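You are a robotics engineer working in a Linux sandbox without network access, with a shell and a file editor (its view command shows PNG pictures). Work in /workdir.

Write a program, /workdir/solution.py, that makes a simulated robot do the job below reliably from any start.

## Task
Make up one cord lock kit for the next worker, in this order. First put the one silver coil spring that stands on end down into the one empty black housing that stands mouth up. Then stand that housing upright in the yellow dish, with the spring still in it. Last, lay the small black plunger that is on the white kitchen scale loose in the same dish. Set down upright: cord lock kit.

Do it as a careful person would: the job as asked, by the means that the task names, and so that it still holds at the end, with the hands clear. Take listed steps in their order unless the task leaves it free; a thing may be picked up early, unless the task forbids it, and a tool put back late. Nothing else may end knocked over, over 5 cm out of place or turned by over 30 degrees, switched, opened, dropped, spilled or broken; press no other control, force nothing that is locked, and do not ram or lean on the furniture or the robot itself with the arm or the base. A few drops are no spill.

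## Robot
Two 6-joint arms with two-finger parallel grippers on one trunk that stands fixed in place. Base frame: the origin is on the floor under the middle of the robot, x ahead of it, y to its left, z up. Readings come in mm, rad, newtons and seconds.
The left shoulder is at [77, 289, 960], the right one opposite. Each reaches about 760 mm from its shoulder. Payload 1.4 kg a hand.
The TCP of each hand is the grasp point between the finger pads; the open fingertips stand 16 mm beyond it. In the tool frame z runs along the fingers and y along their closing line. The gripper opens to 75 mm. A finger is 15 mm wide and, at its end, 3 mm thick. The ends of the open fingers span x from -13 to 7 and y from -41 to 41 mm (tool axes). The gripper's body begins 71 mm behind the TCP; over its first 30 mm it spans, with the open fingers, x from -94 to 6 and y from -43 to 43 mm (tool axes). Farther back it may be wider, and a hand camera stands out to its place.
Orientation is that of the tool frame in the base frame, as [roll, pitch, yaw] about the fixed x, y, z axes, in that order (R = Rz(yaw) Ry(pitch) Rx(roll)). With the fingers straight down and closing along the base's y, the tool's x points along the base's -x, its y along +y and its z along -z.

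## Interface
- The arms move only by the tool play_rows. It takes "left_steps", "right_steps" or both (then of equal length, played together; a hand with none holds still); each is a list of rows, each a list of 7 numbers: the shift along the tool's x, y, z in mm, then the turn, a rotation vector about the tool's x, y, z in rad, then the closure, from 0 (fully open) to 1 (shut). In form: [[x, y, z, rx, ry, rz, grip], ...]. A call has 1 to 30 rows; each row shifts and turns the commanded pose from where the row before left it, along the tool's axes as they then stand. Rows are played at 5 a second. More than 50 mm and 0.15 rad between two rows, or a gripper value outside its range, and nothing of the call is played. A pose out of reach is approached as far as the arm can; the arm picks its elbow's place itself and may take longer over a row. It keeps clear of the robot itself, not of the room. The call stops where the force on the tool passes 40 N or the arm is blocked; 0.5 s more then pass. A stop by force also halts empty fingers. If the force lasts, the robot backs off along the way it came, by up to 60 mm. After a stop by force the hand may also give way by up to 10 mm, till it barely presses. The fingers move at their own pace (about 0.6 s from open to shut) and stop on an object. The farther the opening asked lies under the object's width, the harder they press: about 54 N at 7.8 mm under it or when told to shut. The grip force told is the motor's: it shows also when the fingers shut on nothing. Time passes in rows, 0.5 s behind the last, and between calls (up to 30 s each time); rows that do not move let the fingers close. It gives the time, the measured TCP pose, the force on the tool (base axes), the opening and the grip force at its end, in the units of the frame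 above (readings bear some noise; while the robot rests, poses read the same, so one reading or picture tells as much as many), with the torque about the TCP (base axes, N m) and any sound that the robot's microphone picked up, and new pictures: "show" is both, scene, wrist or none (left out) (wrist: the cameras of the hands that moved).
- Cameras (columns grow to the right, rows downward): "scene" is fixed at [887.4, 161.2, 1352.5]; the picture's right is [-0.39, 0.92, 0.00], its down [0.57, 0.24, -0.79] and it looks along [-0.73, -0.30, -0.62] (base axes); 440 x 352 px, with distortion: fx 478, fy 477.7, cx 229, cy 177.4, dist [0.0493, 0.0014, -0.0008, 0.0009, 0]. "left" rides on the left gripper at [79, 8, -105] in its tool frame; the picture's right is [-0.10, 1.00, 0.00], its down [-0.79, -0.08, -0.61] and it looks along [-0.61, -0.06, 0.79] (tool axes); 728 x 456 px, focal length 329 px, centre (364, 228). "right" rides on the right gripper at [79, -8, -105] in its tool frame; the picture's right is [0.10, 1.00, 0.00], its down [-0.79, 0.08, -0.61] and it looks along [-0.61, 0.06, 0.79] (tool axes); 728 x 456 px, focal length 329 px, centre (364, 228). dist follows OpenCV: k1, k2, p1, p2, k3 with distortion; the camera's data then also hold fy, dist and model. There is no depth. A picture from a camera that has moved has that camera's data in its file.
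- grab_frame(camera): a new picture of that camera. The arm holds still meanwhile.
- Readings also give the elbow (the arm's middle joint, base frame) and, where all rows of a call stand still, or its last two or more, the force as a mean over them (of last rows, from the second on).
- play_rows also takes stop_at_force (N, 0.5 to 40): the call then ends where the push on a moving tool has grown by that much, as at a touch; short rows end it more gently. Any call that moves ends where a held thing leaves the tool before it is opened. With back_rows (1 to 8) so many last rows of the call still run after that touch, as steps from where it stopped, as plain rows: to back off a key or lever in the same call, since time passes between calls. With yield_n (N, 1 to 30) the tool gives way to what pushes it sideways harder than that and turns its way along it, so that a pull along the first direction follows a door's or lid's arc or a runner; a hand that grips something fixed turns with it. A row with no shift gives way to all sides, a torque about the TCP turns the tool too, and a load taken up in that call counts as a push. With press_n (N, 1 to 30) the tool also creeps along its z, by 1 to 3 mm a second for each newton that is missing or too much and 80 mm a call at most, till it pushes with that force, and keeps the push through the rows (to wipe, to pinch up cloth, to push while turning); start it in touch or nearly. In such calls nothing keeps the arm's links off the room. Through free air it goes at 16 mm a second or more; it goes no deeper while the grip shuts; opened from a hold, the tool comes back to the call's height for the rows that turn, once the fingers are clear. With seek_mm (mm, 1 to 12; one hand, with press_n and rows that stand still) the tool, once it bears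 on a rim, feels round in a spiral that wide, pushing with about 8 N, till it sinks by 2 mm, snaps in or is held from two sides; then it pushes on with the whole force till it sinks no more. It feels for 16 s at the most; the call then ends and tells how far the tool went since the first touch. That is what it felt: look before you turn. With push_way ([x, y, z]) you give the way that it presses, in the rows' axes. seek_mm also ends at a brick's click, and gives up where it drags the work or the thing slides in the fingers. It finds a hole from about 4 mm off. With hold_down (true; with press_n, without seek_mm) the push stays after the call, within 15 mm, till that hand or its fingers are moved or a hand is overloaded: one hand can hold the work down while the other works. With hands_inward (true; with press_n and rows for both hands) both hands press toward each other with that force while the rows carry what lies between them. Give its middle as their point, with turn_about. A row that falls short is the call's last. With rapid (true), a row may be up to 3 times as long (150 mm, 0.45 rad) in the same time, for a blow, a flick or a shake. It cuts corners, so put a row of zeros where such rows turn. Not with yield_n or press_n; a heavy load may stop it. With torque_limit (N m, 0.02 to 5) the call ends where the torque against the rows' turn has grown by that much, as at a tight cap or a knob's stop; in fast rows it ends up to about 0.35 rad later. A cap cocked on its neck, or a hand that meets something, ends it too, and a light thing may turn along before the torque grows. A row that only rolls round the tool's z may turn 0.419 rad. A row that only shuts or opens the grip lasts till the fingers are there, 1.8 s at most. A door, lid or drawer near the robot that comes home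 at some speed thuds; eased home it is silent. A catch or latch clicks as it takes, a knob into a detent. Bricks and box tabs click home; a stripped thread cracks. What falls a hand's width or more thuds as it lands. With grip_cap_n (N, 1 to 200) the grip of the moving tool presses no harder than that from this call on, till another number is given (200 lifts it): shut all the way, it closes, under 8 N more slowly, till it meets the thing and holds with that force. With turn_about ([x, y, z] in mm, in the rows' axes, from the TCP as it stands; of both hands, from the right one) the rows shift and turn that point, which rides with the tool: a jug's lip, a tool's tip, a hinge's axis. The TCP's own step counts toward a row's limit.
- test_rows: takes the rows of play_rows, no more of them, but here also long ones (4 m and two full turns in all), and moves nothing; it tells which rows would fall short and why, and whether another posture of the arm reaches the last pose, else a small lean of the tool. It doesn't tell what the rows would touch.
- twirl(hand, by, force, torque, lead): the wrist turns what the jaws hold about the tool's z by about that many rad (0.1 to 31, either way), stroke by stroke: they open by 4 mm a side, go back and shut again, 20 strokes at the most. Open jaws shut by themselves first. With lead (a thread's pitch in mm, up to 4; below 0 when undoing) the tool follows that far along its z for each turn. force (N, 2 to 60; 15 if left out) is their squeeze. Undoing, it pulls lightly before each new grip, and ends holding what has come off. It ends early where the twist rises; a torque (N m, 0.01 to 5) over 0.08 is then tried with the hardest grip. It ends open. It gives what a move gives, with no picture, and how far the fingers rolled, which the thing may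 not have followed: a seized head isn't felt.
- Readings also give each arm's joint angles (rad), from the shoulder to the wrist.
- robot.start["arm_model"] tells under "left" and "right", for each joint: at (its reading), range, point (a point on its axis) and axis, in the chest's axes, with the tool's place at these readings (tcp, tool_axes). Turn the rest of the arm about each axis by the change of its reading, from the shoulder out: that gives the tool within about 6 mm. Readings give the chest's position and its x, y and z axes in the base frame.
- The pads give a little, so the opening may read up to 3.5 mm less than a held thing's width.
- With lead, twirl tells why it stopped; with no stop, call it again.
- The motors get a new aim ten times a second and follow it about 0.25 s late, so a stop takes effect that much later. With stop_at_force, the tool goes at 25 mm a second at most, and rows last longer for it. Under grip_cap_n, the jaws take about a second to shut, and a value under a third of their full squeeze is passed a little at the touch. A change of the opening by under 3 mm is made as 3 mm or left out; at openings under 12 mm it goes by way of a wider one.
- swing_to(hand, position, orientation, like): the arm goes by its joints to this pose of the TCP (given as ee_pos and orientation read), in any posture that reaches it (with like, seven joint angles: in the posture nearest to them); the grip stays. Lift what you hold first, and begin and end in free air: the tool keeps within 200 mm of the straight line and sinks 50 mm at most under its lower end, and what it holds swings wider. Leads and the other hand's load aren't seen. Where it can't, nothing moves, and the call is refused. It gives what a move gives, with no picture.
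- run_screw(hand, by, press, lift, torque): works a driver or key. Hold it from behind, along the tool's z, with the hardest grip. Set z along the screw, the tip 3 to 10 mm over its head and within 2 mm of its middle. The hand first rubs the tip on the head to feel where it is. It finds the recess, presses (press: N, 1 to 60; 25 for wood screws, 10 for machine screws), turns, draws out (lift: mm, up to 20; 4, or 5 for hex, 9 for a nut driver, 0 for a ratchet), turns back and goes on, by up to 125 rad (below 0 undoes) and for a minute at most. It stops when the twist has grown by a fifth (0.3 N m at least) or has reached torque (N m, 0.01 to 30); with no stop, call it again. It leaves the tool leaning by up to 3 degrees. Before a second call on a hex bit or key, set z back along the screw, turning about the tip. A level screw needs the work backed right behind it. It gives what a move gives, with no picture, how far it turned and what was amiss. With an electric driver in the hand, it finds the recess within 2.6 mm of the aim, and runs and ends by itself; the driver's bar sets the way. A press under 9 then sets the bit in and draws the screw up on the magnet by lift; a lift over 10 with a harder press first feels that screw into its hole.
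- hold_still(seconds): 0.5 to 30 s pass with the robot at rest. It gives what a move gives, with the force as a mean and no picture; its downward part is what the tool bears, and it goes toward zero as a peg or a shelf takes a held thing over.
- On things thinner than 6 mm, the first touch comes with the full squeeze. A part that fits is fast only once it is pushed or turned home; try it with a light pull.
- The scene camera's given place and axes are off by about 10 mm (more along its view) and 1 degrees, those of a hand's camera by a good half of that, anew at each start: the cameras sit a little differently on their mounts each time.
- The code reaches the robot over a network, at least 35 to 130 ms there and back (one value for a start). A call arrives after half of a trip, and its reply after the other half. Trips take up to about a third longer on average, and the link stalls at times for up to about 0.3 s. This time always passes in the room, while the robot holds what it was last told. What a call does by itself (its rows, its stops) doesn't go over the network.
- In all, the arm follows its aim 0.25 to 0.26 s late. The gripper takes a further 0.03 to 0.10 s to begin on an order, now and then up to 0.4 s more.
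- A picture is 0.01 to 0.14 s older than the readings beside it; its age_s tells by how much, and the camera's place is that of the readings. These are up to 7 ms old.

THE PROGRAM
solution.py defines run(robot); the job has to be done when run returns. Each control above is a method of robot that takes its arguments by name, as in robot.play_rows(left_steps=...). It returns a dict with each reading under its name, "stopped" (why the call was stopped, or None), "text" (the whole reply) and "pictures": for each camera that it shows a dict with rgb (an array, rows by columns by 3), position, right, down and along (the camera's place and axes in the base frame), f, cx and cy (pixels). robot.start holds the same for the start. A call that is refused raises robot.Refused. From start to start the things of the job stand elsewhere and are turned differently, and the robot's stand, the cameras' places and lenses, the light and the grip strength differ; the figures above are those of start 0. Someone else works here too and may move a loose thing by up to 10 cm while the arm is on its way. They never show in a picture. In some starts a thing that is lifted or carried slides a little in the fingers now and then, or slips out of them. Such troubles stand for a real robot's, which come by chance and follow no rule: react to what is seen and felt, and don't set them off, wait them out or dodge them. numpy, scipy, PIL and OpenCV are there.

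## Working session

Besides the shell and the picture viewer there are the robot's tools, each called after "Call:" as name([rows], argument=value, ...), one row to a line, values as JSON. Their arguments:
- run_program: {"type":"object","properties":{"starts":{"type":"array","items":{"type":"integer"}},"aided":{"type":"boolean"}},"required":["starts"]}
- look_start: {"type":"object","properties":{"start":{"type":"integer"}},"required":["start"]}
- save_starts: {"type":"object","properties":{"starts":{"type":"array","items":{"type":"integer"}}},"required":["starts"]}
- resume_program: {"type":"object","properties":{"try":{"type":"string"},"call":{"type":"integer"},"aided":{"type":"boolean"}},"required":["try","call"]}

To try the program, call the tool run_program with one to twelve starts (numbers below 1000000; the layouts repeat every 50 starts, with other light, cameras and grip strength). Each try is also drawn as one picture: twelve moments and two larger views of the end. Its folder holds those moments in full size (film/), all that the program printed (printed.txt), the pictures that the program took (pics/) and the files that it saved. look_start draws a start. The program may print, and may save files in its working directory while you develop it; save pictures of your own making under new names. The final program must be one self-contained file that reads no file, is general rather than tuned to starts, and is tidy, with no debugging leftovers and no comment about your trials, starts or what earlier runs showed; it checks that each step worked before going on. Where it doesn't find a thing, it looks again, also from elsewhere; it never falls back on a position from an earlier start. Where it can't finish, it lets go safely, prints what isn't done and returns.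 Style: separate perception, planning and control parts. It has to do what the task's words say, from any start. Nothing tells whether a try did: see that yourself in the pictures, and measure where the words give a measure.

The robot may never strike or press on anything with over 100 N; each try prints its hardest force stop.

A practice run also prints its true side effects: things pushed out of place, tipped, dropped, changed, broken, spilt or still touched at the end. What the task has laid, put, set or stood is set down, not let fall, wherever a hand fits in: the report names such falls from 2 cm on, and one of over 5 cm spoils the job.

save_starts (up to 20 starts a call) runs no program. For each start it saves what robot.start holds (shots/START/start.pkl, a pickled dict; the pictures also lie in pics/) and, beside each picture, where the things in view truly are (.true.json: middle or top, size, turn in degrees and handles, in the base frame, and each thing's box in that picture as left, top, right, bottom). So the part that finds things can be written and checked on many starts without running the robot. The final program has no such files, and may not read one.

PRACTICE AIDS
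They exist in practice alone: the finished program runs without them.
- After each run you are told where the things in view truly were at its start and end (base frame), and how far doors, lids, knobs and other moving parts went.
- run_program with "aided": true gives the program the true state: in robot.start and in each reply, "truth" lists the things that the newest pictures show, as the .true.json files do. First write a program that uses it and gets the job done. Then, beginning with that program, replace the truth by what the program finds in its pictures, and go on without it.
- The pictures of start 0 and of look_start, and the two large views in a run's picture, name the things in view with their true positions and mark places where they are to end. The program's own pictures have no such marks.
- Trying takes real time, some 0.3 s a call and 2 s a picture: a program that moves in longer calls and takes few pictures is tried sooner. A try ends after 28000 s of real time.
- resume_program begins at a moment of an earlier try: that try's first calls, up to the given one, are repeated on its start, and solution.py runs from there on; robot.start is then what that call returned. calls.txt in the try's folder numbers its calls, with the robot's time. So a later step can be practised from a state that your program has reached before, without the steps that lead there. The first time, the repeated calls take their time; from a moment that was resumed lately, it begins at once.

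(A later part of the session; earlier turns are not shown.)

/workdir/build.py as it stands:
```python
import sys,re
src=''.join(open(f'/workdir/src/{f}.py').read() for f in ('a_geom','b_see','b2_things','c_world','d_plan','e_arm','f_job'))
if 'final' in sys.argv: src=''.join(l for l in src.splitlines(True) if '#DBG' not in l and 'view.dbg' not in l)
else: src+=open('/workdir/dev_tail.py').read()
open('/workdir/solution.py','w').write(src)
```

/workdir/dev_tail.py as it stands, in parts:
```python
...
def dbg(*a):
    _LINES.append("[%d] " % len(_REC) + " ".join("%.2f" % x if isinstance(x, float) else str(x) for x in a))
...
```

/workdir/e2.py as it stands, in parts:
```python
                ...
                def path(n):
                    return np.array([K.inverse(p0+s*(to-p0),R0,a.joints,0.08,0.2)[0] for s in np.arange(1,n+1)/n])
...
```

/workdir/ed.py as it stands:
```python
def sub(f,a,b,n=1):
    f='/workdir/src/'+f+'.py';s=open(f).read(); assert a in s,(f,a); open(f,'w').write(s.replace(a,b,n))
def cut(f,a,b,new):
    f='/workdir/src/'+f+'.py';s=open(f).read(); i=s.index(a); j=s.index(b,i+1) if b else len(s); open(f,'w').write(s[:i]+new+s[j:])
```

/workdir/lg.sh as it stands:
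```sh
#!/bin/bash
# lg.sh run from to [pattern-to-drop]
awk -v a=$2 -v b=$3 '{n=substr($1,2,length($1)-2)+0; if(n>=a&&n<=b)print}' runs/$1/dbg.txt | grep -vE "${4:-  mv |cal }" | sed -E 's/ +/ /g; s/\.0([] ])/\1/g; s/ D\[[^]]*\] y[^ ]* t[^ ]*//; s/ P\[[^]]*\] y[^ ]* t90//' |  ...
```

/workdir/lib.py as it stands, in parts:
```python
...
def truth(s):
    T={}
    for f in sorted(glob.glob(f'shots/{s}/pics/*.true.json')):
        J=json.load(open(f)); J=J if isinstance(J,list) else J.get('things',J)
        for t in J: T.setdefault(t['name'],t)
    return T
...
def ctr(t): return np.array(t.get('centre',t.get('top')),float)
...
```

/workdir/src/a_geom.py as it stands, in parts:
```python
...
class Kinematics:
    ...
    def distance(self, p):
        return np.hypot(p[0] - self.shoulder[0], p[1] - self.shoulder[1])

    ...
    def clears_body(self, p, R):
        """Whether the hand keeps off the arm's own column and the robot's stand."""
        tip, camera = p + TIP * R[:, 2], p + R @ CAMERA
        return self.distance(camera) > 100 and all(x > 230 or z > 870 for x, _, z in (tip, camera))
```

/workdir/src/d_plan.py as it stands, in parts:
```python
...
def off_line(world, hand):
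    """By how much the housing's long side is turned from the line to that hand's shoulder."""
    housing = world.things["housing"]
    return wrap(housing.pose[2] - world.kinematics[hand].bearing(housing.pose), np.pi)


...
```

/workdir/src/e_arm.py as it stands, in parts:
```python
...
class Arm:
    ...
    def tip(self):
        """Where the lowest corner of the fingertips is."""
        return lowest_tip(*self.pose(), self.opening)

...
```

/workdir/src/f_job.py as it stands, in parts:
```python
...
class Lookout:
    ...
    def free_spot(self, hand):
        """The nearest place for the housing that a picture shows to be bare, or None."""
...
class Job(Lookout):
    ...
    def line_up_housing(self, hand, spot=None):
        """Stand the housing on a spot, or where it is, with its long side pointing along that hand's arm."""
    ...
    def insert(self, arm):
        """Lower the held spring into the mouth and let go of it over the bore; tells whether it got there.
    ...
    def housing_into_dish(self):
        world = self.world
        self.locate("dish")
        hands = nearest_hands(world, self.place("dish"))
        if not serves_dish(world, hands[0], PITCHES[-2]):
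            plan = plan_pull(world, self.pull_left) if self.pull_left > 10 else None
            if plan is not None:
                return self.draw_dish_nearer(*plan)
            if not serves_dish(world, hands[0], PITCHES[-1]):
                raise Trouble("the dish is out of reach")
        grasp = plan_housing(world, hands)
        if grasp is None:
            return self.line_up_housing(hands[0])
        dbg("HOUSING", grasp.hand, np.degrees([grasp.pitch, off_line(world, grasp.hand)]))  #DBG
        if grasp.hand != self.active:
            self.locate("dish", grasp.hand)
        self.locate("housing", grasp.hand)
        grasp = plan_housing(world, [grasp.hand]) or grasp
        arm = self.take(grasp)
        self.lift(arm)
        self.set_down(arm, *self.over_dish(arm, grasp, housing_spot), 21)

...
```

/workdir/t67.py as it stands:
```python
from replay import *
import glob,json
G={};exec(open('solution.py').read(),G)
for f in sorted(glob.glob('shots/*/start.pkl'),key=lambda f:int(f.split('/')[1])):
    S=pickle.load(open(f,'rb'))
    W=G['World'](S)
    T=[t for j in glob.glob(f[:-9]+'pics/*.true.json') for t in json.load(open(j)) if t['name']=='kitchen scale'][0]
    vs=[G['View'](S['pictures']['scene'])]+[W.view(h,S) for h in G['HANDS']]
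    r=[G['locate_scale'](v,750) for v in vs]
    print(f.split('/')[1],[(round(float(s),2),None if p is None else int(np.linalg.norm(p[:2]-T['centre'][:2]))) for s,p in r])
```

```bash
cd /workdir && python build.py && sed -i "s/^    T=\[t for j.*/    import lib; T=lib.truth(f.split('\/')[1])['kitchen scale']/" t67.py && python t67.py 2>&1 | tail -40 | cut -c1-100; python t9.py | cut -c1-190
```

```text
0 [(0.73, 13), (0.6, 12), (0.78, 5)]
1 [(0.44, 11), (0.42, 20), (0.74, 15)]
2 [(0.68, 13), (0.47, 44), (0.69, 3)]
3 [(0.72, 11), (0.84, 18), (0.6, 36)]
4 [(0.95, 20), (0.78, 7), (0.85, 7)]
5 [(0.95, 25), (0.3, None), (0.8, 5)]
6 [(0.94, 17), (0.61, 25), (0.67, 17)]
7 [(0.97, 7), (0.3, None), (0.47, 15)]
8 [(0.96, 10), (0.74, 10), (0.71, 6)]
9 [(0.75, 21), (0.3, None), (0.41, 41)]
10 [(0.96, 15), (0.57, 10), (0.85, 5)]
11 [(0.89, 10), (0.33, 465), (0.55, 21)]
12 [(0.62, 5), (0.88, 18), (0.87, 5)]
13 [(0.97, 1), (0.81, 18), (0.67, 12)]
14 [(0.98, 15), (0.45, 504), (0.3, None)]
15 [(0.66, 22), (0.52, 15), (0.33, 62)]
16 [(0.96, 6), (0.37, 518), (0.48, 47)]
17 [(0.95, 33), (0.3, None), (0.68, 34)]
18 [(0.97, 15), (0.85, 15), (0.77, 16)]
19 [(0.84, 12), (0.6, 11), (0.6, 14)]
20 [(0.96, 5), (0.38, 465), (0.74, 15)]
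21 [(0.95, 4), (0.58, 10), (0.79, 19)]
22 [(0.76, 4), (0.3, None), (0.84, 11)]
23 [(0.82, 10), (0.68, 42), (0.75, 13)]
24 [(0.96, 25), (0.84, 16), (0.51, 15)]
25 [(0.91, 43), (0.66, 20), (0.83, 16)]
26 [(0.97, 10), (0.7, 22), (0.51, 5)]
27 [(0.67, 12), (0.37, 497), (0.65, 15)]
28 [(0.97, 16), (0.83, 21), (0.86, 5)]
29 [(0.91, 34), (0.7, 30), (0.65, 15)]
30 [(0.95, 15), (0.41, 531), (0.74, 39)]
31 [(0.93, 23), (0.9, 15), (0.77, 32)]
32 [(0.69, 14), (0.52, 21), (0.72, 6)]
33 [(0.96, 5), (0.55, 472), (0.76, 10)]
34 [(0.95, 18), (0.76, 32), (0.62, 11)]
 0 T r p 0 by  46 S r p 0 room  18  12 hroom   0 | H r p 6 off    0 | P r p21>21 o23 off  -48 sep 33 z1 0.3s
 1 T r p 0 by -30 S r p 0 room  64  56 hroom  32 | H r p15 off    0 | P r p30>30 o23 off  -41 sep 31 z1 0.4s
 2 T l p 0 by -66 S l p 0 room 100 100 hroom  63 | H l p33 off    0 | P l p 0>33 o23 off   10 sep 29 z5 1.0s
 3 T r p 0 by -23 S r p 0 room  44  39 hroom  42 | H r p39 off    0 | P r p 0>39 o23 off  -40 sep 31 z6 1.0s
 4 T r p 0 by -80 S r p 0 room  51  44 hroom  82 | H l p27 off   88 | P l p 0>27 o23 off   22 sep 31 z5 1.2s
 5 MOVE [-32. -32.] T r p 0 by -83 S r p 0 room  65  60 hroom  64 | H l p27 off  -86 | P l p 0>24 o23 off   11 sep 28 z4 0.8s
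 6 T r p 0 by  54 S r p 0 room  66  60 hroom  73 | H r p42 off    0 | P r p21>42 o23 off  -52 sep 29 z4 1.4s
 7 T r p 0 by -14 S r p 0 room  47  42 hroom  48 | H l p45 off   88 | P l p 0>45 o23 off   20 sep 29 z7 1.2s
 8 T r p 0 by -46 S r p 0 room  63  55 hroom  81 | H r p39 off    0 | P r p 3>39 o23 off  -41 sep 30 z6 1.1s
 9 T r p 0 by  61 S r p 0 room  35  30 hroom  53 PULL r 33 | H r p45 off    0 | P r p48>48 o23 off  -41 sep 28 z1 1.0s
10 MOVE [-53. -53.] T r p 6 by -60 S r p 0 room  84  76 hroom  44 | H r p 9 off    0 | P r p39>39 o23 off  -54 sep 31 z1 0.4s
11 MOVE [-101.   27.] T l p21 by  55 S l p 0 room  84  79 hroom  37 | H l p33 off    0 | P l p 0>33 o23 off   17 sep 31 z5 1.1s
12 T r p 0 by  70 S r p 0 room  31  26 hroom  30 | H r p15 off    0 | P r p 0>15 o23 off  -47 sep 33 z3 1.3s
13                S r p 0 room   8   3 hroom  31 | H r p 0 off   -4 | P r p 0> 0 o23 off  -51 sep 30 z1 0.2s
14 MOVE [-30.   0.] T r p 0 by -27 S r p 0 room  84  78 hroom  81 PULL r 33 | H r p45 off    0 | P l p18>48 o23 off   20 sep 32 z5 2.0s
15 T l p 0 by -59 S l p 0 room  32  28 hroom  37 | H l p21 off    0 | P l p36>36 o23 off  -55 sep 32 z1 0.7s
16 MOVE [-145.  -39.] T r p42 by -56 S r p 0 room  37  33 hroom  36 PULL r 30 | H r p42 off    0 | P r p48>48 o23 off  -41 sep 33 z1 1.1s
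17 T r p 0 by -70 S r p 0 room   6   4 hroom   8 PULL l 33 | H l p45 off   77 | P l p 0>45 o23 off   18 sep 30 z7 1.6s
18 T r p 0 by -43 S r p 0 room  61  57 hroom  60 | H r p27 off    0 | P r p21>27 o23 off  -54 sep 32 z2 1.3s
19 MOVE [-43. -12.] T r p 0 by  51 S r p 0 room 100 100 hroom  23 | H r p39 off    0 | P r p30>39 o23 off  -41 sep 31 z2 1.2s
20 T r p 0 by  55 S r p 0 room  41  36 hroom  39 | H r p30 off    0 | P r p30>30 o23 off  -49 sep 29 z1 0.8s
21 T r p 0 by  67 S r p 0 room  29  24 hroom  27 T r p 0 by   0 FAIL 1.1s
22 T r p 0 by  58 S r p 0 room  60  56 hroom  63 | H r p42 off    0 | P r p42>42 o23 off  -37 sep 31 z1 1.0s
23 MOVE [-58. -16.] T r p 6 by -10 S r p 0 room  63  52 hroom  43 | H l p15 off  -83 | P l p 0>15 o23 off   21 sep 34 z3 1.7s
24 T r p 0 by -33 S r p 0 room  47  43 hroom  46 | H r p33 off    0 | P r p24>33 o23 off  -49 sep 28 z2 1.4s
25 T r p 0 by  31 S r p 0 room   7   0 hroom  29 | H r p15 off    0 | P r p 6>15 o23 off  -51 sep 31 z2 1.6s
26 T r p 0 by -15 S r p 0 room  55  49 hroom  68 | H r p15 off    0 | P r p 3>15 o23 off  -51 sep 31 z3 1.2s
27 MOVE [-72. -19.] T r p 9 by -40 S r p 0 room  77  72 hroom  76 | H r p39 off    0 | P r p48>48 o23 off  -35 sep 32 z1 1.0s
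28 T l p 0 by  83 S l p 0 room  61  49 hroom   9 | H l p18 off    0 | P r p42>42 o23 off  -58 sep 38 z1 0.6s
29 T r p 0 by  84 S r p 0 room 100  97 hroom  74 | H r p33 off    0 | P r p 6>33 o23 off  -49 sep 28 z5 1.3s
30 T l p 0 by  67 S l p 0 room  72  67 hroom  30 | H l p27 off    0 | P l p 0>24 o23 off   17 sep 30 z4 1.4s
31 T r p 0 by -76 S r p 0 room  30  25 hroom  30 | H r p45 off    0 | P l p 0>42 o23 off   32 sep 30 z6 0.9s
32 T r p 0 by -25 S r p 0 room  62  50 hroom  11 | H r p 3 off    0 | P r p24>24 o23 off  -43 sep 33 z1 0.3s
33 T r p 0 by -32 S r p 0 room  56  48 hroom  76 | H r p 0 off    0 | P r p21>21 o23 off  -54 sep 33 z1 0.3s
34 T r p 0 by -48 S r p 0 room  48  44 hroom  43 T r p 0 by   0 FAIL 0.8s
```

```bash
cd /workdir && cat e11.py; cat runs/031_start133/printed.txt | head -40 | cut -c1-200; head -30 runs/031_start133/dbg.txt | cut -c1-200; ls runs/031_start133
```

```text
def run(robot):
    job=Job(robot);arm=job.activate('right');K=arm.kinematics
    arm.travel(np.r_[K.shoulder[:2]+[300,0],930.],tool_axes(0),100)
    p0,R0=arm.command
    for pitch in (0,25):
      for z in (775,850,930,1000):
        for b in (-40,0,25,50,75):
            out=[]
            for r in range(80,300,20):
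                p=np.r_[K.shoulder[:2]+r*heading(np.radians(b))[:2],z];R=tool_axes(np.radians(b),np.radians(pitch))
                q=K.posture(p,R)
                if q is None: out.append('  -  ');continue
                pm=np.r_[K.shoulder[:2]+300*heading(np.radians(b))[:2],930.];Rm=tool_axes(np.radians(b))
                rows=[[*map(float,R0.T@(pm-p0)),*map(float,rotvec(R0.T@Rm)),0.],[*map(float,Rm.T@(p-pm)),*map(float,rotvec(Rm.T@R)),0.]]
                t=robot.test_rows(right_steps=rows)['text']
                out.append(('B' if 'body' in t else 'X' if 'short' in t and 'row' in t and 'would' in t and 'none' not in t.lower() else ' ')+'%4.1f'%q[1])
                if len(out)==1 and b==0 and z==930: print(t[:300])
            print(pitch,z,b,' '.join(out))
    print(t[:300])
0 775 -40 B-0.2 B-0.1 B 0.0 B 0.1 B 0.1   0.2   0.3   0.3   0.4   0.4   0.5
0 775 0 B-0.2 B-0.1 B 0.0 B 0.1   0.1   0.2   0.3   0.3   0.4   0.4   0.5
0 775 25 B-0.2 B-0.1 B 0.0 B 0.1   0.1   0.2   0.3   0.3   0.4   0.4   0.5
0 775 50 B-0.2 B-0.1 B 0.0 B 0.1 B 0.1 B 0.2 B 0.3 B 0.3 B 0.4   0.4   0.5
0 775 75 B-0.2 B-0.1 B 0.0 B 0.1 B 0.1 B 0.2 B 0.3 B 0.3 B 0.4 B 0.4 B 0.5
0 850 -40 B-0.5 B-0.4 B-0.3 B-0.2 B-0.1  -0.0   0.0   0.1   0.2   0.2   0.3
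0 850 0 B-0.5 B-0.4 B-0.3 B-0.2 B-0.1  -0.0   0.0   0.1   0.2   0.2   0.3
0 850 25 B-0.5 B-0.4 B-0.3 B-0.2 B-0.1  -0.0   0.0   0.1   0.2   0.2   0.3
0 850 50 B-0.5 B-0.4 B-0.3 B-0.2 B-0.1 B-0.0 B 0.0   0.1   0.2   0.2   0.3
0 850 75 B-0.5 B-0.4 B-0.3 B-0.2 B-0.1 B-0.0 B 0.0 B 0.1 B 0.2 B 0.2 B 0.3
0 930 -40 B-0.6 B-0.5  -0.4  -0.3  -0.2  -0.2  -0.1  -0.0   0.1   0.1   0.2
right hand would fall short: row 2 (row 2: the arm would meet the robot's body; short by 42.0 mm and 0.0 rad; no clear posture reaches the last pose from here; it does with the tool turned by [-0.524,
0 930 0 B-0.6 B-0.5  -0.4  -0.3  -0.2  -0.2  -0.1  -0.0   0.1   0.1   0.2
0 930 25 B-0.6 B-0.5  -0.4  -0.3  -0.2  -0.2  -0.1  -0.0   0.1   0.1   0.2
0 930 50 B-0.6 B-0.5  -0.4  -0.3  -0.2  -0.2  -0.1  -0.0   0.1   0.1   0.2
0 930 75 B-0.6 B-0.5  -0.4  -0.3  -0.2  -0.2  -0.1  -0.0   0.1   0.1   0.2
0 1000 -40   -     -     -     -    -0.3  -0.2  -0.1  -0.0   0.0   0.1   0.2
0 1000 0   -     -     -     -    -0.3  -0.2  -0.1  -0.0   0.0   0.1   0.2
0 1000 25   -     -     -     -    -0.3  -0.2  -0.1  -0.0   0.0   0.1   0.2
0 1000 50   -     -     -     -    -0.3  -0.2  -0.1  -0.0   0.0   0.1   0.2
0 1000 75   -     -     -     -    -0.3  -0.2  -0.1  -0.0   0.0   0.1   0.2
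25 775 -40   -     -     -     -     -   B-0.2 B-0.1 B 0.0 B 0.1 B 0.1 B 0.2
25 775 0   -     -     -     -     -   B-0.2 B-0.1 B 0.0 B 0.1   0.1   0.2
25 775 25   -     -     -     -     -   B-0.2 B-0.1 B 0.0 B 0.1   0.1   0.2
25 775 50   -     -     -     -     -   B-0.2 B-0.1 B 0.0 B 0.1 B 0.1 B 0.2
25 775 75   -     -     -     -     -   B-0.2 B-0.1 B 0.0 B 0.1 B 0.1 B 0.2
25 850 -40 B-1.2 B-1.1 B-0.9 B-0.8 B-0.6 B-0.5  -0.4  -0.3  -0.2  -0.1  -0.1
25 850 0 B-1.2 B-1.1 B-0.9 B-0.8 B-0.6 B-0.5  -0.4  -0.3  -0.2  -0.1  -0.1
25 850 25 B-1.2 B-1.1 B-0.9 B-0.8 B-0.6 B-0.5  -0.4  -0.3  -0.2  -0.1  -0.1
25 850 50 B-1.2 B-1.1 B-0.9 B-0.8 B-0.6 B-0.5 B-0.4 B-0.3  -0.2  -0.1  -0.1
25 850 75 B-1.2 B-1.1 B-0.9 B-0.8 B-0.6 B-0.5 B-0.4 B-0.3 B-0.2 B-0.1 B-0.1
25 930 -40 B-1.1 B-1.0 B-0.9 B-0.8 B-0.7 B-0.6  -0.5  -0.4  -0.3  -0.3  -0.2
right hand would fall short: row 2 (row 2: the arm would meet the robot's body; short by 91.0 mm and 0.175 rad; no clear posture reaches the last pose from here; it does with the tool turned by [0.332
25 930 0 B-1.1 B-1.0 B-0.9 B-0.8 B-0.7 B-0.6  -0.5  -0.4  -0.3  -0.3  -0.2
25 930 25 B-1.1 B-1.0 B-0.9 B-0.8 B-0.7 B-0.6  -0.5  -0.4  -0.3  -0.3  -0.2
25 930 50 B-1.1 B-1.0 B-0.9 B-0.8 B-0.7 B-0.6  -0.5  -0.4  -0.3  -0.3  -0.2
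25 930 75 B-1.1 B-1.0 B-0.9 B-0.8 B-0.7 B-0.6  -0.5  -0.4  -0.3  -0.3  -0.2
25 1000 -40  -1.0  -0.9  -0.8  -0.7  -0.7  -0.6  -0.5  -0.4  -0.4  -0.3  -0.2
25 1000 0  -1.0  -0.9  -0.8  -0.7  -0.7  -0.6  -0.5  -0.4  -0.4  -0.3  -0.2
25 1000 25  -1.0  -0.9  -0.8  -0.7  -0.7  -0.6  -0.5  -0.4  -0.4  -0.3  -0.2
[1]   mv l 9 False lag [-5.0  5.7 -8.8  2.6 -2.4 -7.6] miss [-0.8  0.7 -1.6]
[2]   mv r 4 False lag [-0.7  7.9  3.1  1.0 -4.1 -8.3] miss [ 0.2 -0.8 -2.2]
calls.txt
dbg.txt
film
film.png
pics
printed.txt
rec.pkl
solution.py
```

```bash
cd /workdir && python - <<'E'
from ed import *
sub('a_geom','''        return self.distance(camera) > 100 and all(x > 230 or z > 870 for x, _, z in (tip, camera))''',
'''        return self.distance(camera) > 100 and (tip[0] > 230 or tip[2] > 870) and (camera[0] > 207 or camera[2] > 870)''')
sub('f_job','''            return self.line_up_housing(hands[0])
''','''            in_line = abs(off_line(world, hands[0])) < 0.2
            return self.line_up_housing(hands[0], self.free_spot(hands[0]) if in_line else None)
''')
E
python t9.py | cut -c1-190 | grep -E "FAIL|^21|^34|^26"; python - <<'E'
import sys; sys.path.insert(0,'/workdir')
import os; os.chdir('/workdir')
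from lib import *
for n in ('coil spring','cord lock housing with spring','yellow dish'):
    P=np.array([ctr(truth(s)[n]) for s in range(35)])
    r=np.minimum(np.hypot(P[:,0]-77,P[:,1]+289),np.hypot(P[:,0]-77,P[:,1]-289))
    print(n,P.min(0),P.max(0),np.sort(r).round())
E
```

```text
21 T r p 0 by  67 S r p 0 room  29  24 hroom  27 | H r p33 off    0 | P r p 0>33 o23 off  -48 sep 31 z5 1.3s
26 T r p 0 by -15 S r p 0 room  55  49 hroom  68 | H r p15 off    0 | P r p 3>15 o23 off  -51 sep 31 z3 1.3s
34 T r p 0 by -48 S r p 0 room  48  44 hroom  43 | H r p33 off    0 | P r p 0>30 o23 off  -47 sep 31 z5 1.4s
coil spring [ 264. -263.  758.] [511.  83. 758.] [210. 211. 263. 272. 275. 281. 286. 297. 302. 321. 324. 326. 328. 334. 346. 358. 359. 360. 364. 368. 388. 388. 391. 392. 393. 394. 396. 399. 403. 408. 409. 426. 442. 442. 462.]
cord lock housing with spring [ 292. -192.  762.] [559. 101. 762.] [253. 279. 281. 307. 311. 330. 334. 347. 367. 367. 368. 369. 370. 371. 371. 377. 379. 382. 384. 387. 387. 393. 394. 397. 399. 401. 403. 418. 419. 426. 433. 445. 472. 505. 552.]
yellow dish [ 358. -185.  757.] [727. 175. 757.] [306. 375. 416. 433. 445. 461. 476. 498. 501. 502. 502. 509. 556. 558. 559. 564. 581. 584. 592. 592. 593. 594. 595. 612. 617. 623. 625. 629. 629. 647. 647. 675. 687. 693. 696.]
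```

```bash
cd /workdir && python build.py && python -c "import solution"; cat summ.py | head -40
```

```text
import json,glob,pickle,sys
for s in range(0,35):
    T={}
    for c in ['scene','left','right']:
        try:
            for t in json.load(open(f'shots/{s}/pics/000_{c}.true.json'))['things']:
                T.setdefault(t['name'],t); 
                if 'box' in t: T[t['name']].setdefault('seen','');T[t['name']]['seen']+=c[0]
        except FileNotFoundError: pass
    if not T: continue
    d=pickle.load(open(f'shots/{s}/start.pkl','rb'))
    print('==',s,d['left_ee_pos'],d['right_ee_pos'],d['chest position'],d['pictures']['scene']['position'], d['pictures']['left']['f'])
    for n,t in T.items():
        if 'button' in n: continue
        print('   ',n,t.get('centre',t.get('top')),t.get('size'),t.get('yaw'),t.get('tilt'),t.get('foot_top_z'),t.get('seen'))
```

Call:
run_program(starts=[133,134,105,106,107,109,110,111])

```text
start 133: the program ran to its end; ended at 462 s after 212 calls; force stops 0; side effects: none; picture: runs/034_start133/film.png
truly, at the start (base frame, mm): coil spring middle [421.0, -12.0, 758.0], turned 149.0 degrees; housing pocket top [296.0, -68.0, 752.0], turned -103.0 degrees; cord lock housing with spring middle [296.0, -68.0, 762.0], turned -103.0 degrees; yellow dish top [462.0, -132.0, 757.0], turned 128.0 degrees; cord lock plunger middle [366.0, 127.0, 771.0], turned 90.0 degrees; kitchen scale middle [400.0, 157.0, 759.0], turned 90.0 degrees; yellow parts dish middle [462.0, -132.0, 769.0], turned 128.0 degrees; kitchen scale tare button middle [486.0, 212.0, 769.0], slid to -0.0 (shut 0.0, open 2.0); hand brush middle [700.0, -133.0, 789.0], turned 180.0 degrees; green drinking bottle middle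 [600.0, 307.0, 849.0], turned 90.0 degrees
truly, at the end (base frame, mm): coil spring middle [461.0, -149.0, 768.0], turned 82.0 degrees; housing pocket top [462.0, -148.0, 759.0], turned -158.0 degrees; cord lock housing with spring middle [462.0, -148.0, 769.0], turned -158.0 degrees; yellow dish top [462.0, -132.0, 757.0], turned 128.0 degrees; cord lock plunger middle [461.0, -115.0, 760.0], turned 93.0 degrees; kitchen scale middle [400.0, 157.0, 759.0], turned 90.0 degrees; kitchen scale tare button middle [486.0, 212.0, 769.0], slid to -0.0 (shut 0.0, open 2.0); green drinking bottle middle [600.0, 307.0, 849.0], turned 90.0 degrees; yellow parts dish middle [462.0, -132.0, 769.0], turned 128.0 degrees; cord lock housing middle [615.0, 577.0, 756.0], turned 79.0 degrees
truly, parts that move: kitchen scale tare button slides from 0 (shut) to 2 (open) mm: -0 at the start, -0 to -0 on the way, -0 at the end

start 134: the program ran to its end; ended at 485 s after 217 calls; force stops 0; side effects: none; picture: runs/034_start134/film.png
truly, at the start (base frame, mm): coil spring middle [354.0, -120.0, 758.0], turned 136.0 degrees; housing pocket top [339.0, -192.0, 752.0], turned 69.0 degrees; cord lock housing with spring middle [339.0, -192.0, 762.0], turned 69.0 degrees; yellow dish top [633.0, -111.0, 757.0], turned -172.0 degrees; cord lock plunger middle [366.0, 30.0, 771.0], turned 90.0 degrees; kitchen scale middle [400.0, 60.0, 759.0], turned 90.0 degrees; kitchen scale tare button middle [486.0, 115.0, 769.0], slid to -0.0 (shut 0.0, open 2.0); bottle cap middle [600.0, 210.0, 940.0], turned 90.0 degrees; green drinking bottle middle [600.0, 210.0, 849.0], turned 90.0 degrees; yellow parts dish middle [633.0, -111.0, 769.0], turned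 -172.0 degrees; hand brush middle [700.0, -230.0, 789.0], turned 180.0 degrees
truly, at the end (base frame, mm): coil spring middle [630.0, -132.0, 768.0], turned 108.0 degrees; housing pocket top [629.0, -132.0, 759.0], turned 19.0 degrees; cord lock housing with spring middle [629.0, -132.0, 769.0], turned 19.0 degrees; yellow dish top [633.0, -111.0, 757.0], turned -172.0 degrees; cord lock plunger middle [605.0, -109.0, 760.0], turned 112.0 degrees; bottle cap middle [600.0, 210.0, 940.0], turned 90.0 degrees; green drinking bottle middle [600.0, 210.0, 849.0], turned 90.0 degrees; kitchen scale tare button middle [486.0, 115.0, 769.0], slid to -0.0 (shut 0.0, open 2.0); kitchen scale middle [400.0, 60.0, 759.0], turned 90.0 degrees; cord lock housing middle [615.0, 527.0, 756.0], turned 79.0 degrees; cord lock plunger middle [630.0, 509.0, 753.0], turned 169.0 degrees; cord lock housing middle [640.0, 490.0, 756.0], turned 119.0 degrees; cord lock plunger middle [624.0, 551.0, 759.0], turned -11.0 degrees
truly, parts that move: kitchen scale tare button slides from 0 (shut) to 2 (open) mm: -0 at the start, -0 to -0 on the way, -0 at the end

start 105: the program ran to its end; ended at 518 s after 239 calls; force stops 0; side effects: none; picture: runs/034_start105/film.png
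truly, at the start (base frame, mm): coil spring middle [411.0, -25.0, 758.0], turned 45.0 degrees; housing pocket top [368.0, 61.0, 752.0], turned 133.0 degrees; cord lock housing with spring middle [368.0, 61.0, 762.0], turned 133.0 degrees; yellow dish top [610.0, 123.0, 757.0], turned -60.0 degrees; cord lock plunger middle [366.0, 240.0, 771.0], turned 90.0 degrees; kitchen scale middle [400.0, 270.0, 759.0], turned 90.0 degrees; kitchen scale tare button middle [486.0, 325.0, 769.0], slid to -0.0 (shut 0.0, open 2.0); bottle cap middle [600.0, 420.0, 940.0], turned 90.0 degrees; yellow parts dish middle [610.0, 123.0, 769.0], turned -60.0 degrees; green drinking bottle middle [600.0, 420.0, 849.0], turned 90.0 degrees; hand brush middle [700.0, -20.0, 789.0], turned 180.0 degrees
truly, at the end (base frame, mm): housing pocket top [596.0, 114.0, 759.0], turned 162.0 degrees; cord lock housing with spring middle [596.0, 114.0, 769.0], turned 162.0 degrees; yellow dish top [610.0, 123.0, 757.0], turned -60.0 degrees; cord lock plunger middle [607.0, 144.0, 760.0], turned 50.0 degrees; kitchen scale middle [400.0, 270.0, 759.0], turned 90.0 degrees; kitchen scale tare button middle [486.0, 325.0, 769.0], slid to -0.0 (shut 0.0, open 2.0); bottle cap middle [600.0, 420.0, 940.0], turned 90.0 degrees; green drinking bottle middle [600.0, 420.0, 849.0], turned 90.0 degrees
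truly, parts that move: kitchen scale tare button slides from 0 (shut) to 2 (open) mm: -0 at the start, -0 to -0 on the way, -0 at the end; cord lock button slides from 0 (shut) to 4 (open) mm: -0 at the start, -0 to -0 on the way, -0 at the end

start 106: the program ran to its end; ended at 609 s after 280 calls; force stops 0; side effects: none; picture: runs/034_start106/film.png
truly, at the start (base frame, mm): coil spring middle [438.0, -34.0, 758.0], turned 93.0 degrees; housing pocket top [370.0, -138.0, 752.0], turned 154.0 degrees; cord lock housing with spring middle [370.0, -138.0, 762.0], turned 154.0 degrees; yellow dish top [644.0, -17.0, 757.0], turned 128.0 degrees; cord lock plunger middle [384.0, 120.0, 771.0], turned 90.0 degrees; kitchen scale middle [418.0, 150.0, 759.0], turned 90.0 degrees; kitchen scale tare button middle [504.0, 205.0, 769.0], slid to -0.0 (shut 0.0, open 2.0); bottle cap middle [618.0, 300.0, 940.0], turned 90.0 degrees; green drinking bottle middle [618.0, 300.0, 849.0], turned 90.0 degrees; yellow parts dish middle [644.0, -17.0, 769.0], turned 128.0 degrees
truly, at the end (base frame, mm): coil spring middle [641.0, -37.0, 768.0], turned 77.0 degrees; housing pocket top [642.0, -37.0, 759.0], turned -154.0 degrees; cord lock housing with spring middle [642.0, -37.0, 769.0], turned -154.0 degrees; yellow dish top [644.0, -17.0, 757.0], turned 128.0 degrees; cord lock plunger middle [622.0, -15.0, 760.0], turned 119.0 degrees; bottle cap middle [618.0, 300.0, 940.0], turned 90.0 degrees; kitchen scale middle [418.0, 150.0, 759.0], turned 90.0 degrees; kitchen scale tare button middle [504.0, 205.0, 769.0], slid to -0.0 (shut 0.0, open 2.0); green drinking bottle middle [618.0, 300.0, 849.0], turned 90.0 degrees
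truly, parts that move: kitchen scale tare button slides from 0 (shut) to 2 (open) mm: -0 at the start, -0 to -0 on the way, -0 at the end
139 the fingers did not come to rest at the spring

start 107: the program ran to its end; ended at 515 s after 242 calls; force stops 0; side effects: none; picture: runs/034_start107/film.png
truly, at the start (base frame, mm): coil spring middle [420.0, -108.0, 758.0], turned -110.0 degrees; housing pocket top [366.0, -59.0, 752.0], turned -128.0 degrees; cord lock housing with spring middle [366.0, -59.0, 762.0], turned -128.0 degrees; yellow dish top [667.0, 24.0, 757.0], turned -68.0 degrees; cord lock plunger middle [416.0, 170.0, 771.0], turned 90.0 degrees; kitchen scale middle [450.0, 200.0, 759.0], turned 90.0 degrees; kitchen scale tare button middle [536.0, 255.0, 769.0], slid to -0.0 (shut 0.0, open 2.0); bottle cap middle [650.0, 350.0, 940.0], turned 90.0 degrees; green drinking bottle middle [650.0, 350.0, 849.0], turned 90.0 degrees; yellow parts dish middle [667.0, 24.0, 769.0], turned -68.0 degrees
truly, at the end (base frame, mm): housing pocket top [652.0, 19.0, 759.0], turned 155.0 degrees; cord lock housing with spring middle [652.0, 19.0, 769.0], turned 155.0 degrees; yellow dish top [667.0, 24.0, 757.0], turned -68.0 degrees; cord lock plunger middle [677.0, 41.0, 760.0], turned 39.0 degrees; kitchen scale middle [450.0, 200.0, 759.0], turned 90.0 degrees; kitchen scale tare button middle [536.0, 255.0, 769.0], slid to -0.0 (shut 0.0, open 2.0); bottle cap middle [650.0, 350.0, 940.0], turned 90.0 degrees; green drinking bottle middle [650.0, 350.0, 849.0], turned 90.0 degrees
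truly, parts that move: kitchen scale tare button slides from 0 (shut) to 2 (open) mm: -0 at the start, -0 to -0 on the way, -0 at the end

start 109: the program ran to its end; ended at 593 s after 279 calls; force stops 0; side effects: none; picture: runs/034_start109/film.png
truly, at the start (base frame, mm): coil spring middle [385.0, -95.0, 758.0], turned -89.0 degrees; housing pocket top [455.0, -111.0, 752.0], turned 145.0 degrees; cord lock housing with spring middle [455.0, -111.0, 762.0], turned 145.0 degrees; yellow dish top [725.0, -35.0, 757.0], turned 9.0 degrees; cord lock plunger middle [537.0, 120.0, 771.0], turned 90.0 degrees; kitchen scale middle [571.0, 150.0, 759.0], turned 90.0 degrees; kitchen scale tare button middle [657.0, 205.0, 769.0], slid to -0.0 (shut 0.0, open 2.0); yellow parts dish middle [725.0, -35.0, 769.0], turned 9.0 degrees
truly, at the end (base frame, mm): housing pocket top [690.0, -68.0, 759.0], turned -159.0 degrees; cord lock housing with spring middle [690.0, -68.0, 769.0], turned -159.0 degrees; yellow dish top [697.0, -48.0, 757.0], turned 8.0 degrees; cord lock plunger middle [684.0, -38.0, 760.0], turned 110.0 degrees; kitchen scale middle [571.0, 150.0, 759.0], turned 90.0 degrees
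truly, parts that move: kitchen scale tare button slides from 0 (shut) to 2 (open) mm: -0 at the start, -0 to -0 on the way, -0 at the end
231 the right hand can't reach [527.0 134.0 822.0]

start 110: the program ran to its end; ended at 547 s after 250 calls; force stops 0; side effects: none; picture: runs/034_start110/film.png
truly, at the start (base frame, mm): coil spring middle [309.0, -165.0, 758.0], turned -37.0 degrees; housing pocket top [360.0, 88.0, 752.0], turned 114.0 degrees; cord lock housing with spring middle [360.0, 88.0, 762.0], turned 114.0 degrees; yellow dish top [501.0, -73.0, 757.0], turned -99.0 degrees; cord lock plunger middle [396.0, 170.0, 771.0], turned 90.0 degrees; kitchen scale middle [430.0, 200.0, 759.0], turned 90.0 degrees; kitchen scale tare button middle [516.0, 255.0, 769.0], slid to -0.0 (shut 0.0, open 2.0); yellow parts dish middle [501.0, -73.0, 769.0], turned -99.0 degrees; bottle cap middle [630.0, 350.0, 940.0], turned 90.0 degrees; green drinking bottle middle [630.0, 350.0, 849.0], turned 90.0 degrees; hand brush middle [730.0, -90.0, 789.0], turned 180.0 degrees
truly, at the end (base frame, mm): housing pocket top [500.0, -90.0, 759.0], turned 27.0 degrees; cord lock housing with spring middle [500.0, -90.0, 769.0], turned 27.0 degrees; yellow dish top [501.0, -73.0, 757.0], turned -99.0 degrees; cord lock plunger middle [485.0, -60.0, 760.0], turned 104.0 degrees; kitchen scale middle [430.0, 200.0, 759.0], turned 90.0 degrees; kitchen scale tare button middle [516.0, 255.0, 769.0], slid to -0.0 (shut 0.0, open 2.0); yellow parts dish middle [501.0, -73.0, 769.0], turned -99.0 degrees
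truly, parts that move: kitchen scale tare button slides from 0 (shut) to 2 (open) mm: -0 at the start, -0 to -0 on the way, -0 at the end

start 111: the program ran to its end; ended at 709 s after 336 calls; force stops 0; side effects: none; picture: runs/034_start111/film.png
truly, at the start (base frame, mm): coil spring middle [344.0, -36.0, 758.0], turned 19.0 degrees; housing pocket top [510.0, 30.0, 752.0], turned 90.0 degrees; cord lock housing with spring middle [510.0, 30.0, 762.0], turned 90.0 degrees; yellow dish top [607.0, 25.0, 757.0], turned -158.0 degrees; cord lock plunger middle [496.0, 170.0, 771.0], turned 90.0 degrees; kitchen scale middle [530.0, 200.0, 759.0], turned 90.0 degrees; yellow parts dish middle [607.0, 25.0, 769.0], turned -158.0 degrees; kitchen scale tare button middle [616.0, 255.0, 769.0], slid to -0.0 (shut 0.0, open 2.0)
truly, at the end (base frame, mm): housing pocket top [592.0, 19.0, 759.0], turned 153.0 degrees; cord lock housing with spring middle [592.0, 19.0, 769.0], turned 153.0 degrees; yellow dish top [607.0, 25.0, 757.0], turned -158.0 degrees; cord lock plunger middle [601.0, 48.0, 760.0], turned 62.0 degrees; kitchen scale middle [530.0, 200.0, 759.0], turned 90.0 degrees; kitchen scale tare button middle [616.0, 255.0, 769.0], slid to -0.0 (shut 0.0, open 2.0)
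truly, parts that move: kitchen scale tare button slides from 0 (shut) to 2 (open) mm: -0 at the start, -0 to -0 on the way, -0 at the end
189 the spring did not go into the housing
```

```bash
cd /workdir && cat > ins.sh <<'E'
#!/bin/bash
for d in runs/$1_*; do echo "== $d $(grep -E 'SPRING' $d/dbg.txt | head -1) $(grep -E 'PINCH' $d/dbg.txt | awk '{printf " pinch %s",$3}') glint $(grep glint $d/dbg.txt | awk '{printf " %s",$NF}' | awk '{for(i=NF-3;i<=NF;i++)printf " %s",$i}')"; grep -E "\] (sink|aim)" $d/dbg.txt | sed -E 's/ +/ /g' | awk '/aim/{last=$0} /sink/{ if(last!="")printf("\n%s ::",last); last=""; printf(" %s/%s/%s",$3,$5,$6)} END{print ""}' | grep -v '^$'; done 2>/dev/null | cut -c1-200
E
chmod +x ins.sh; ./ins.sh 034; ./lg.sh 034_start106 95 160
```

```text
== runs/034_start105 [92] SPRING right [ 0.0 -0.0]  pinch 0.00 glint  1.87 1.50 2.48 2.36
[128] aim [0.4 0.0 6.9] :: -2.50/-1.14/-1.47 4.50/0.98/4.65 5.80/0.52/4.97
== runs/034_start106 [99] SPRING right [ 0.0 -0.6]  pinch 0.00 glint  1.91 2.89 3.14 1.48
[178] aim [-0.6 -0.0 6.7] :: -2.50/-0.81/-1.35 4.50/-0.02/4.29
== runs/034_start107 [58] SPRING right [0.0 0.2]  pinch 0.00 glint  2.31 0.59 2.39 3.73
[96] aim [ 1.2 -0.1 6.2] :: -2.50/-0.87/-1.41 4.50/2.66/3.46
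[108] aim [ 1.0 -0.0 7.5] :: -2.50/-0.31/-2.26 4.50/0.25/3.02 5.80/0.27/5.16
== runs/034_start109 [58] SPRING right [ 0.0 -0.3]  pinch 0.00 glint  1.48 0.82 0.84 0.81
[92] aim [ 1.2 -0.0 8.0] :: -2.50/2.09/-4.52 4.50/0.27/0.70
[104] aim [-0.1 0.1 6.9] :: -2.50/1.47/-4.20 4.50/-0.36/4.46
== runs/034_start110 [90] SPRING right [0.0 0.6]  pinch 0.00 glint  2.02 2.69 2.98 1.31
[128] aim [-0.1 -0.1 5.7] :: -2.50/0.56/-3.77 4.50/0.87/3.30 5.80/0.86/3.85 5.80/-1.33/6.87 5.80/-0.59/7.29
== runs/034_start111 [73] SPRING left [ 0.0 -0.2]  pinch 0.00 glint  3.74 1.44 3.59 3.61
[113] aim [-0.9 0.1 6.1] :: -2.50/2.73/-5.94 4.50/-2.98/3.84
[123] aim [0.5 0.0 7.5] :: -2.50/-0.46/-2.77 4.50/0.42/2.57
[135] aim [-0.3 0.3 5.4] :: -2.50/0.54/-3.32 4.50/-0.19/0.86
[147] aim [ 0.3 -0.3 7.1] :: -2.50/-0.57/-2.38 4.50/0.27/2.43
[161] aim [-0.0 0.1 5.8] :: -2.50/-0.42/-2.65 4.50/0.02/2.58
[173] aim [-0.3 0.7 6.4] :: -2.50/-1.60/-2.14 4.50/3.49/0.08
[185] aim [ 0.5 -0.6 8.2] :: -2.50/-0.41/-2.18 4.50/-0.08/0.93
[236] aim [0.5 0.1 7.4] :: -2.50/1.00/-3.51 4.50/-0.84/5.90 5.80/0.35/6.60
== runs/034_start133 [62] SPRING right [0.0 0.0]  pinch 0.00 glint  1.70 4.36 1.70 1.75
[104] aim [-1.6 -0.0 6.0] :: -2.50/0.69/-3.43 4.50/-1.12/3.85 5.80/-1.06/5.93 5.80/-0.69/5.45
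== runs/034_start134 [63] SPRING right [ 0.0 -0.6]  pinch 0.00 glint  1.43 3.17 1.92 1.37
[105] aim [-0.0 0.1 7.1] :: -2.50/-0.60/-3.21 4.50/0.19/4.16
[95] see housing [-0.9 -1.1 0] 28 0.79 glint 0.48
[97] see housing [-0.5 2.8 0] 28 0.71 glint 0.53
[99] see housing [-0.2 -1.5 0] 28 0.81 glint 0.41
[99] SPRING right [ 0 -0.6]
[102] see housing [-0.7 1.3 0] 28 0.81 glint 0.39
[105] see housing [0.1 0.1 0] 29 0.81 glint 0.36
[108] feel housing -1.08 [-1 -0.3 5.4]
[109] see housing [ 0 -0.2 0] 28 0.64 glint 0.24
[109] felt -0.77 748.31 [ 0 0.1 -1.1]
[114] see spring [-0.8 0.8 0] 0 0.19
[117] see spring [ 0.8 -0.4 0] 0 0.23
[119] see spring [ 0.6 -0.9 0] 0 0.16
[121] feel spring -0.44 [-4.7 -3.4 3.1]
[122] see spring [-0.7 -0.1 0] 0 0.16
[122] felt -0.95 748.30 [ 0 -0 -0.1]
[124] see spring [ 0.2 0.2 -0] 0 0.16
[124] take spring miss [1.1 0.2 1.9]
[126] see spring [-0.5 1.1 0] 0 0.42
[126] take spring miss [0.2 1.1 0.2]
[128] see spring [ 0.8 -0.2 0] 0 0.18
[128] take spring miss [-0 -0.5 1.4]
[130] see spring [-0.4 0 0] 0 0.19
[130] take spring miss [ 0.7 -0.4 -1.1]
[132] see spring [ 0.2 -0.3 0] 0 0.20
[132] take spring miss [-1.1 -0.2 -3.4]
[134] see spring [ 0.1 -0.5 0] 0 0.20
[134] take spring miss [ 1 -0.8 1.2]
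[136] see spring [-0.3 0.1 0] 0 0.24
[136] take spring miss [-0 0.2 1.4]
[138] see spring [ 0.5 -0 0] 0 0.21
[138] take spring miss [ 1.4 -0.3 1.5]
[139] TROUBLE the fingers did not come to rest at the spring
[143] see housing [ 0.9 -1 0] 28 0.79 glint 0.38
[145] see housing [-0.7 2.2 0] 28 0.71 glint 0.63
[147] see spring [-0.6 0.1 0] 0 0.19
[149] see spring [0.7 0.6 0] 0 0.18
[149] SPRING right [ 0 -0.3]
[152] see spring [ 0.5 -2.1 0] 0 0.24
[155] see spring [-0.1 1.4 0] 0 0.17
[157] see spring [-0.6 -0.5 0] 0 0.22
[159] see spring [0.3 0.2 0] 0 0.19
[159] take spring miss [ 2.8 -0 3]
```

```bash
cd /workdir && ./lg.sh 034_start111 73 192 "cal |slide|mouth" | cut -c1-150 | grep -v "mv l .* True" | head -130; cat vw.py | head -30
```

```text
[73] see housing [-0.4 -2.2 0] 144 0.71 glint 0.66
[73] SPRING left [ 0 -0.2]
[74] mv l 7 False lag [-5.1 8.2 8.9 -7.8 -2.7 4.3] miss [-0.4 -0.8 0.2]
[75] mv l 1 False lag [-4 10.7 2.9 -1.4 -0.7 4.6] miss [-0.3 -0.8 -0.2]
[76] see housing [0.4 2.3 0] 145 0.78 glint 0.55
[79] see housing [-0.4 -1 0] 144 0.81 glint 0.50
[82] mv l 8 False lag [ -0.6 26.8 4.4 -19.1 -1.4 -1.4] miss [-1 0.3 7.1]
[82] feel housing 1.06 [-1.6 0.8 4.7]
[83] see housing [-0.2 -0.2 0] 144 0.78 glint 0.50
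[83] felt 1.39 751.42 [-0.8 0.5 1.5]
[84] mv l 4 False lag [ 0 -20.1 -4.6 4.9 0.6 2.3] miss [-0.2 0.3 -1.8]
[85] mv l 2 False lag [ -0.4 -11.5 -13.3 10.9 -1.8 1.7] miss [-0.2 0.5 -0.3]
[86] mv l 4 False lag [ 0.7 9.8 -3.5 0.3 2.4 4.2] miss [-0.1 -1.4 1.1]
[87] mv l 1 False lag [-0.9 18.1 -7.5 4.2 4.5 4.1] miss [-0.9 -2 0.2]
[88] see spring [-1.1 -0.3 0] 0 0.27
[91] see spring [1.1 0.6 0] 0 0.21
[93] see spring [-0.2 -0.1 0] 0 0.28
[95] mv l 8 False lag [ -2.1 27.1 5.8 -15.8 -1.6 0.3] miss [ 0.2 -1 7.1]
[95] feel spring 1.12 [-0.4 -0.9 4.2]
[96] see spring [-0.4 0.1 0] 0 0.26
[96] felt 3.05 751.72 [-0.6 0.6 2]
[98] see spring [ 0.6 -0.2 0] 0 0.24
[98] take spring miss [0.3 0.4 1.7]
[100] see spring [-0.6 -0.2 0] 0 0.19
[100] take spring miss [ 1.1 -0.4 1.7]
[102] see spring [ 0 -0.2 0] 0 0.14
[102] take spring miss [-0.4 0.7 -0.5]
[103] gripped spring 5.40 6.70 [ 0.9 0 26]
[104] mv l 5 False lag [ -0.2 -13.9 -12.6 7.7 -1.1 1.1] miss [-1.1 0.4 -0.9]
[106] mv l 6 False lag [-1 -2.3 -9.9 -1.7 -1.5 3.8] miss [-3 1.3 1.4]
[107] see housing [0.5 0 0] 144 0.75 glint 0.57
[109] aim [-1.7 -1.2 9.9]
[111] aim [-1.7 0.2 4.7]
[113] aim [-0.9 0.1 6.1]
[114] mv l 2 False lag [-2 11.6 1.1 -8.3 -4 -1.4] miss [2.5 0.2 3.4]
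[114] sink -2.50 False 2.73 -5.94
[115] mv l 6 False lag [ -3.7 -15.9 7.4 -10.7 -4.1 -2.2] miss [-1 -0.7 0.7]
[115] sink 4.50 False -2.98 3.84
[117] mv l 6 False lag [ -0.9 -19.8 -6 5 -4.1 -1.7] miss [-0 1.2 -1]
[118] mv l 1 False lag [ -1.3 11 -18.1 15.1 -2.3 -0] miss [-0.4 0.6 -1.2]
[119] see housing [-0.1 0.8 0] 144 0.77 glint 0.56
[121] aim [-1.4 -0.3 11]
[123] aim [0.5 0 7.5]
[124] mv l 3 False lag [-2.1 11.4 1 -2.4 -2.8 1] miss [-0.5 -0.3 0.3]
[124] sink -2.50 False -0.46 -2.77
[125] mv l 4 False lag [-1.4 16.5 -0.9 -1.4 -2.6 1.7] miss [-0 0.3 1.9]
[125] sink 4.50 False 0.42 2.57
[127] mv l 5 False lag [ -1.3 -19.9 1.7 -1.4 -3 -0.1] miss [0.9 0.5 0.6]
[128] mv l 1 False lag [ -2.3 -18.1 -4.1 1.9 -2.2 1.1] miss [ 0.2 -0.2 0.1]
[129] see housing [ 0 -0.5 -0] 145 0.74 glint 0.55
[131] aim [ 0.5 -0.5 11.4]
[133] aim [0.1 0 6.3]
[135] aim [-0.3 0.3 5.4]
[136] mv l 2 False lag [-1.9 10.7 3.5 -1.9 -3.7 -0.4] miss [ 0.5 -0.5 0.8]
[136] sink -2.50 False 0.54 -3.32
[137] mv l 4 False lag [ -0.2 12.3 12.6 -15.3 -3.7 -0.7] miss [0.2 0.7 3.6]
[137] sink 4.50 False -0.19 0.86
[139] mv l 5 False lag [ -1.4 -21.9 1.4 -2.5 -3.8 -2] miss [ 0.1 -0.4 0]
[140] mv l 1 False lag [ -2.8 -17.5 -3.8 3.4 -1.9 -3.1] miss [0.5 0.9 0.5]
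[141] see housing [0.6 1.3 0] 145 0.77 glint 0.55
[143] aim [ 0.7 0.3 12.6]
[145] aim [0.5 0.3 7]
[147] aim [ 0.3 -0.3 7.1]
[148] mv l 3 False lag [-3.4 9.9 2.2 -1.7 -3.4 -2.7] miss [-0.6 0.4 -0.1]
[148] sink -2.50 False -0.57 -2.38
[149] mv l 4 False lag [-3.5 13.3 5.4 -6.6 -3.4 -2.8] miss [-0.2 -0.1 2.1]
[149] sink 4.50 False 0.27 2.43
[151] mv l 5 False lag [ -1.6 -19.3 -3.1 2.5 -2.2 -1] miss [ 0 0.7 -0.3]
[152] mv l 1 False lag [ -1.3 -14.2 -5.4 1.4 -2.4 6.2] miss [-0.2 0.8 1.4]
[153] see housing [0.7 0.6 0] 145 0.76 glint 0.59
[155] aim [-0.1 -1 13.3]
[157] aim [-0.1 -0.4 6.5]
[159] aim [0.4 0.4 6.9]
[161] aim [-0 0.1 5.8]
[162] mv l 2 False lag [-3 8.8 6.5 -5.7 -3 -0.6] miss [-0.4 -0.5 0.1]
[162] sink -2.50 False -0.42 -2.65
[163] mv l 4 False lag [-1.4 16.1 1.1 -3.2 -2.9 1] miss [-0.4 0.7 1.9]
[163] sink 4.50 False 0.02 2.58
[165] mv l 5 False lag [ -1.7 -23.2 2 -2.4 -2.9 0.5] miss [-0.2 0 -0.9]
[166] mv l 1 False lag [ -1.6 -12.1 -12 7.9 -2.8 0.6] miss [-0.5 0.2 0.3]
[167] see housing [-0 0.1 0] 145 0.77 glint 0.57
[169] aim [-0.7 -0.4 10.3]
[171] aim [ 0.5 -0.3 5.9]
[173] aim [-0.3 0.7 6.4]
[174] mv l 2 False lag [-1.2 11.8 -3.1 0.2 -1.8 -0.4] miss [-1.6 -0.2 -0.4]
[174] sink -2.50 False -1.60 -2.14
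[175] mv l 4 False lag [ -1.6 12.9 2.7 -11.5 -1.8 0.3] miss [ 2.2 -0.1 4.4]
[175] sink 4.50 False 3.49 0.08
[177] mv l 5 False lag [ -1.9 -18.7 -3.3 3.8 -1.8 0.1] miss [0.3 0.2 0]
[178] mv l 1 False lag [ -1.9 -12.4 1.9 0.5 -2.4 -4.2] miss [-2.3 -0.1 1]
[179] see housing [ 0.2 -0.4 0] 145 0.78 glint 0.57
[181] aim [-0.7 -0.1 11.9]
[183] aim [-0.4 0.2 7.9]
[185] aim [ 0.5 -0.6 8.2]
[186] mv l 3 False lag [-1 11.4 -0.5 0.9 -1.5 -1.4] miss [-0.5 -0.2 -0.3]
[186] sink -2.50 False -0.41 -2.18
[187] mv l 4 False lag [ -0.8 15.6 7.8 -12.8 -1.5 -2.1] miss [-0.4 0.1 3.6]
[187] sink 4.50 False -0.08 0.93
[189] mv l 5 False lag [ -0.6 -23 -4.4 6 -1.8 -0.6] miss [ 0.1 0.5 -2.3]
[189] TROUBLE the spring did not go into the housing
[191] mv l 2 False lag [ -1.6 -12.9 -17.5 14.8 -2 0.4] miss [-0.4 -0 -1.3]
[192] mv l 6 False lag [2.6 5.3 3.2 3.6 0.9 2.8] miss [2.3 0.3 1.1]
# usage: vw.py run calls... : crops around the fingertips
import sys
from replay import *
run=sys.argv[1]; calls=[int(a) for a in sys.argv[2:] if a.isdigit()]
opt=dict(a.split('=') for a in sys.argv[2:] if '=' in a)
w=int(opt.get('w',50));k=int(opt.get('k',3));n=int(opt.get('n',4));gam=float(opt.get('g',.6))
ims=[]
for i,h,r in views(run):
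    if i in calls or (i+1 in calls and 0):
        p=r['pictures'][h]; rgb=p['rgb']
        cx,cy=int(opt.get('x',364)),int(opt.get('y',205))
        a=cv2.copyMakeBorder(rgb,400,400,400,400,0)[cy-w+400:cy+w+400,cx-w+400:cx+w+400]
        im=cv2.resize((255*(a[:,:,::-1]/255.)**gam).astype(np.uint8),None,fx=k,fy=k,interpolation=cv2.INTER_CUBIC)
        cv2.putText(im,str(i),(2,14),0,.5,(0,255,255),1); ims.append(im)
while len(ims)%n: ims.append(0*ims[0])
cv2.imwrite('m.png',np.vstack([np.hstack(ims[i:i+n]) for i in range(0,len(ims),n)]))
```

```bash
cd /workdir && python vw.py runs/034_start111 113 116 123 126 135 138 147 150 164 176 188 238 w=36 k=5 n=4 y=200
```

```text
(no output)
```

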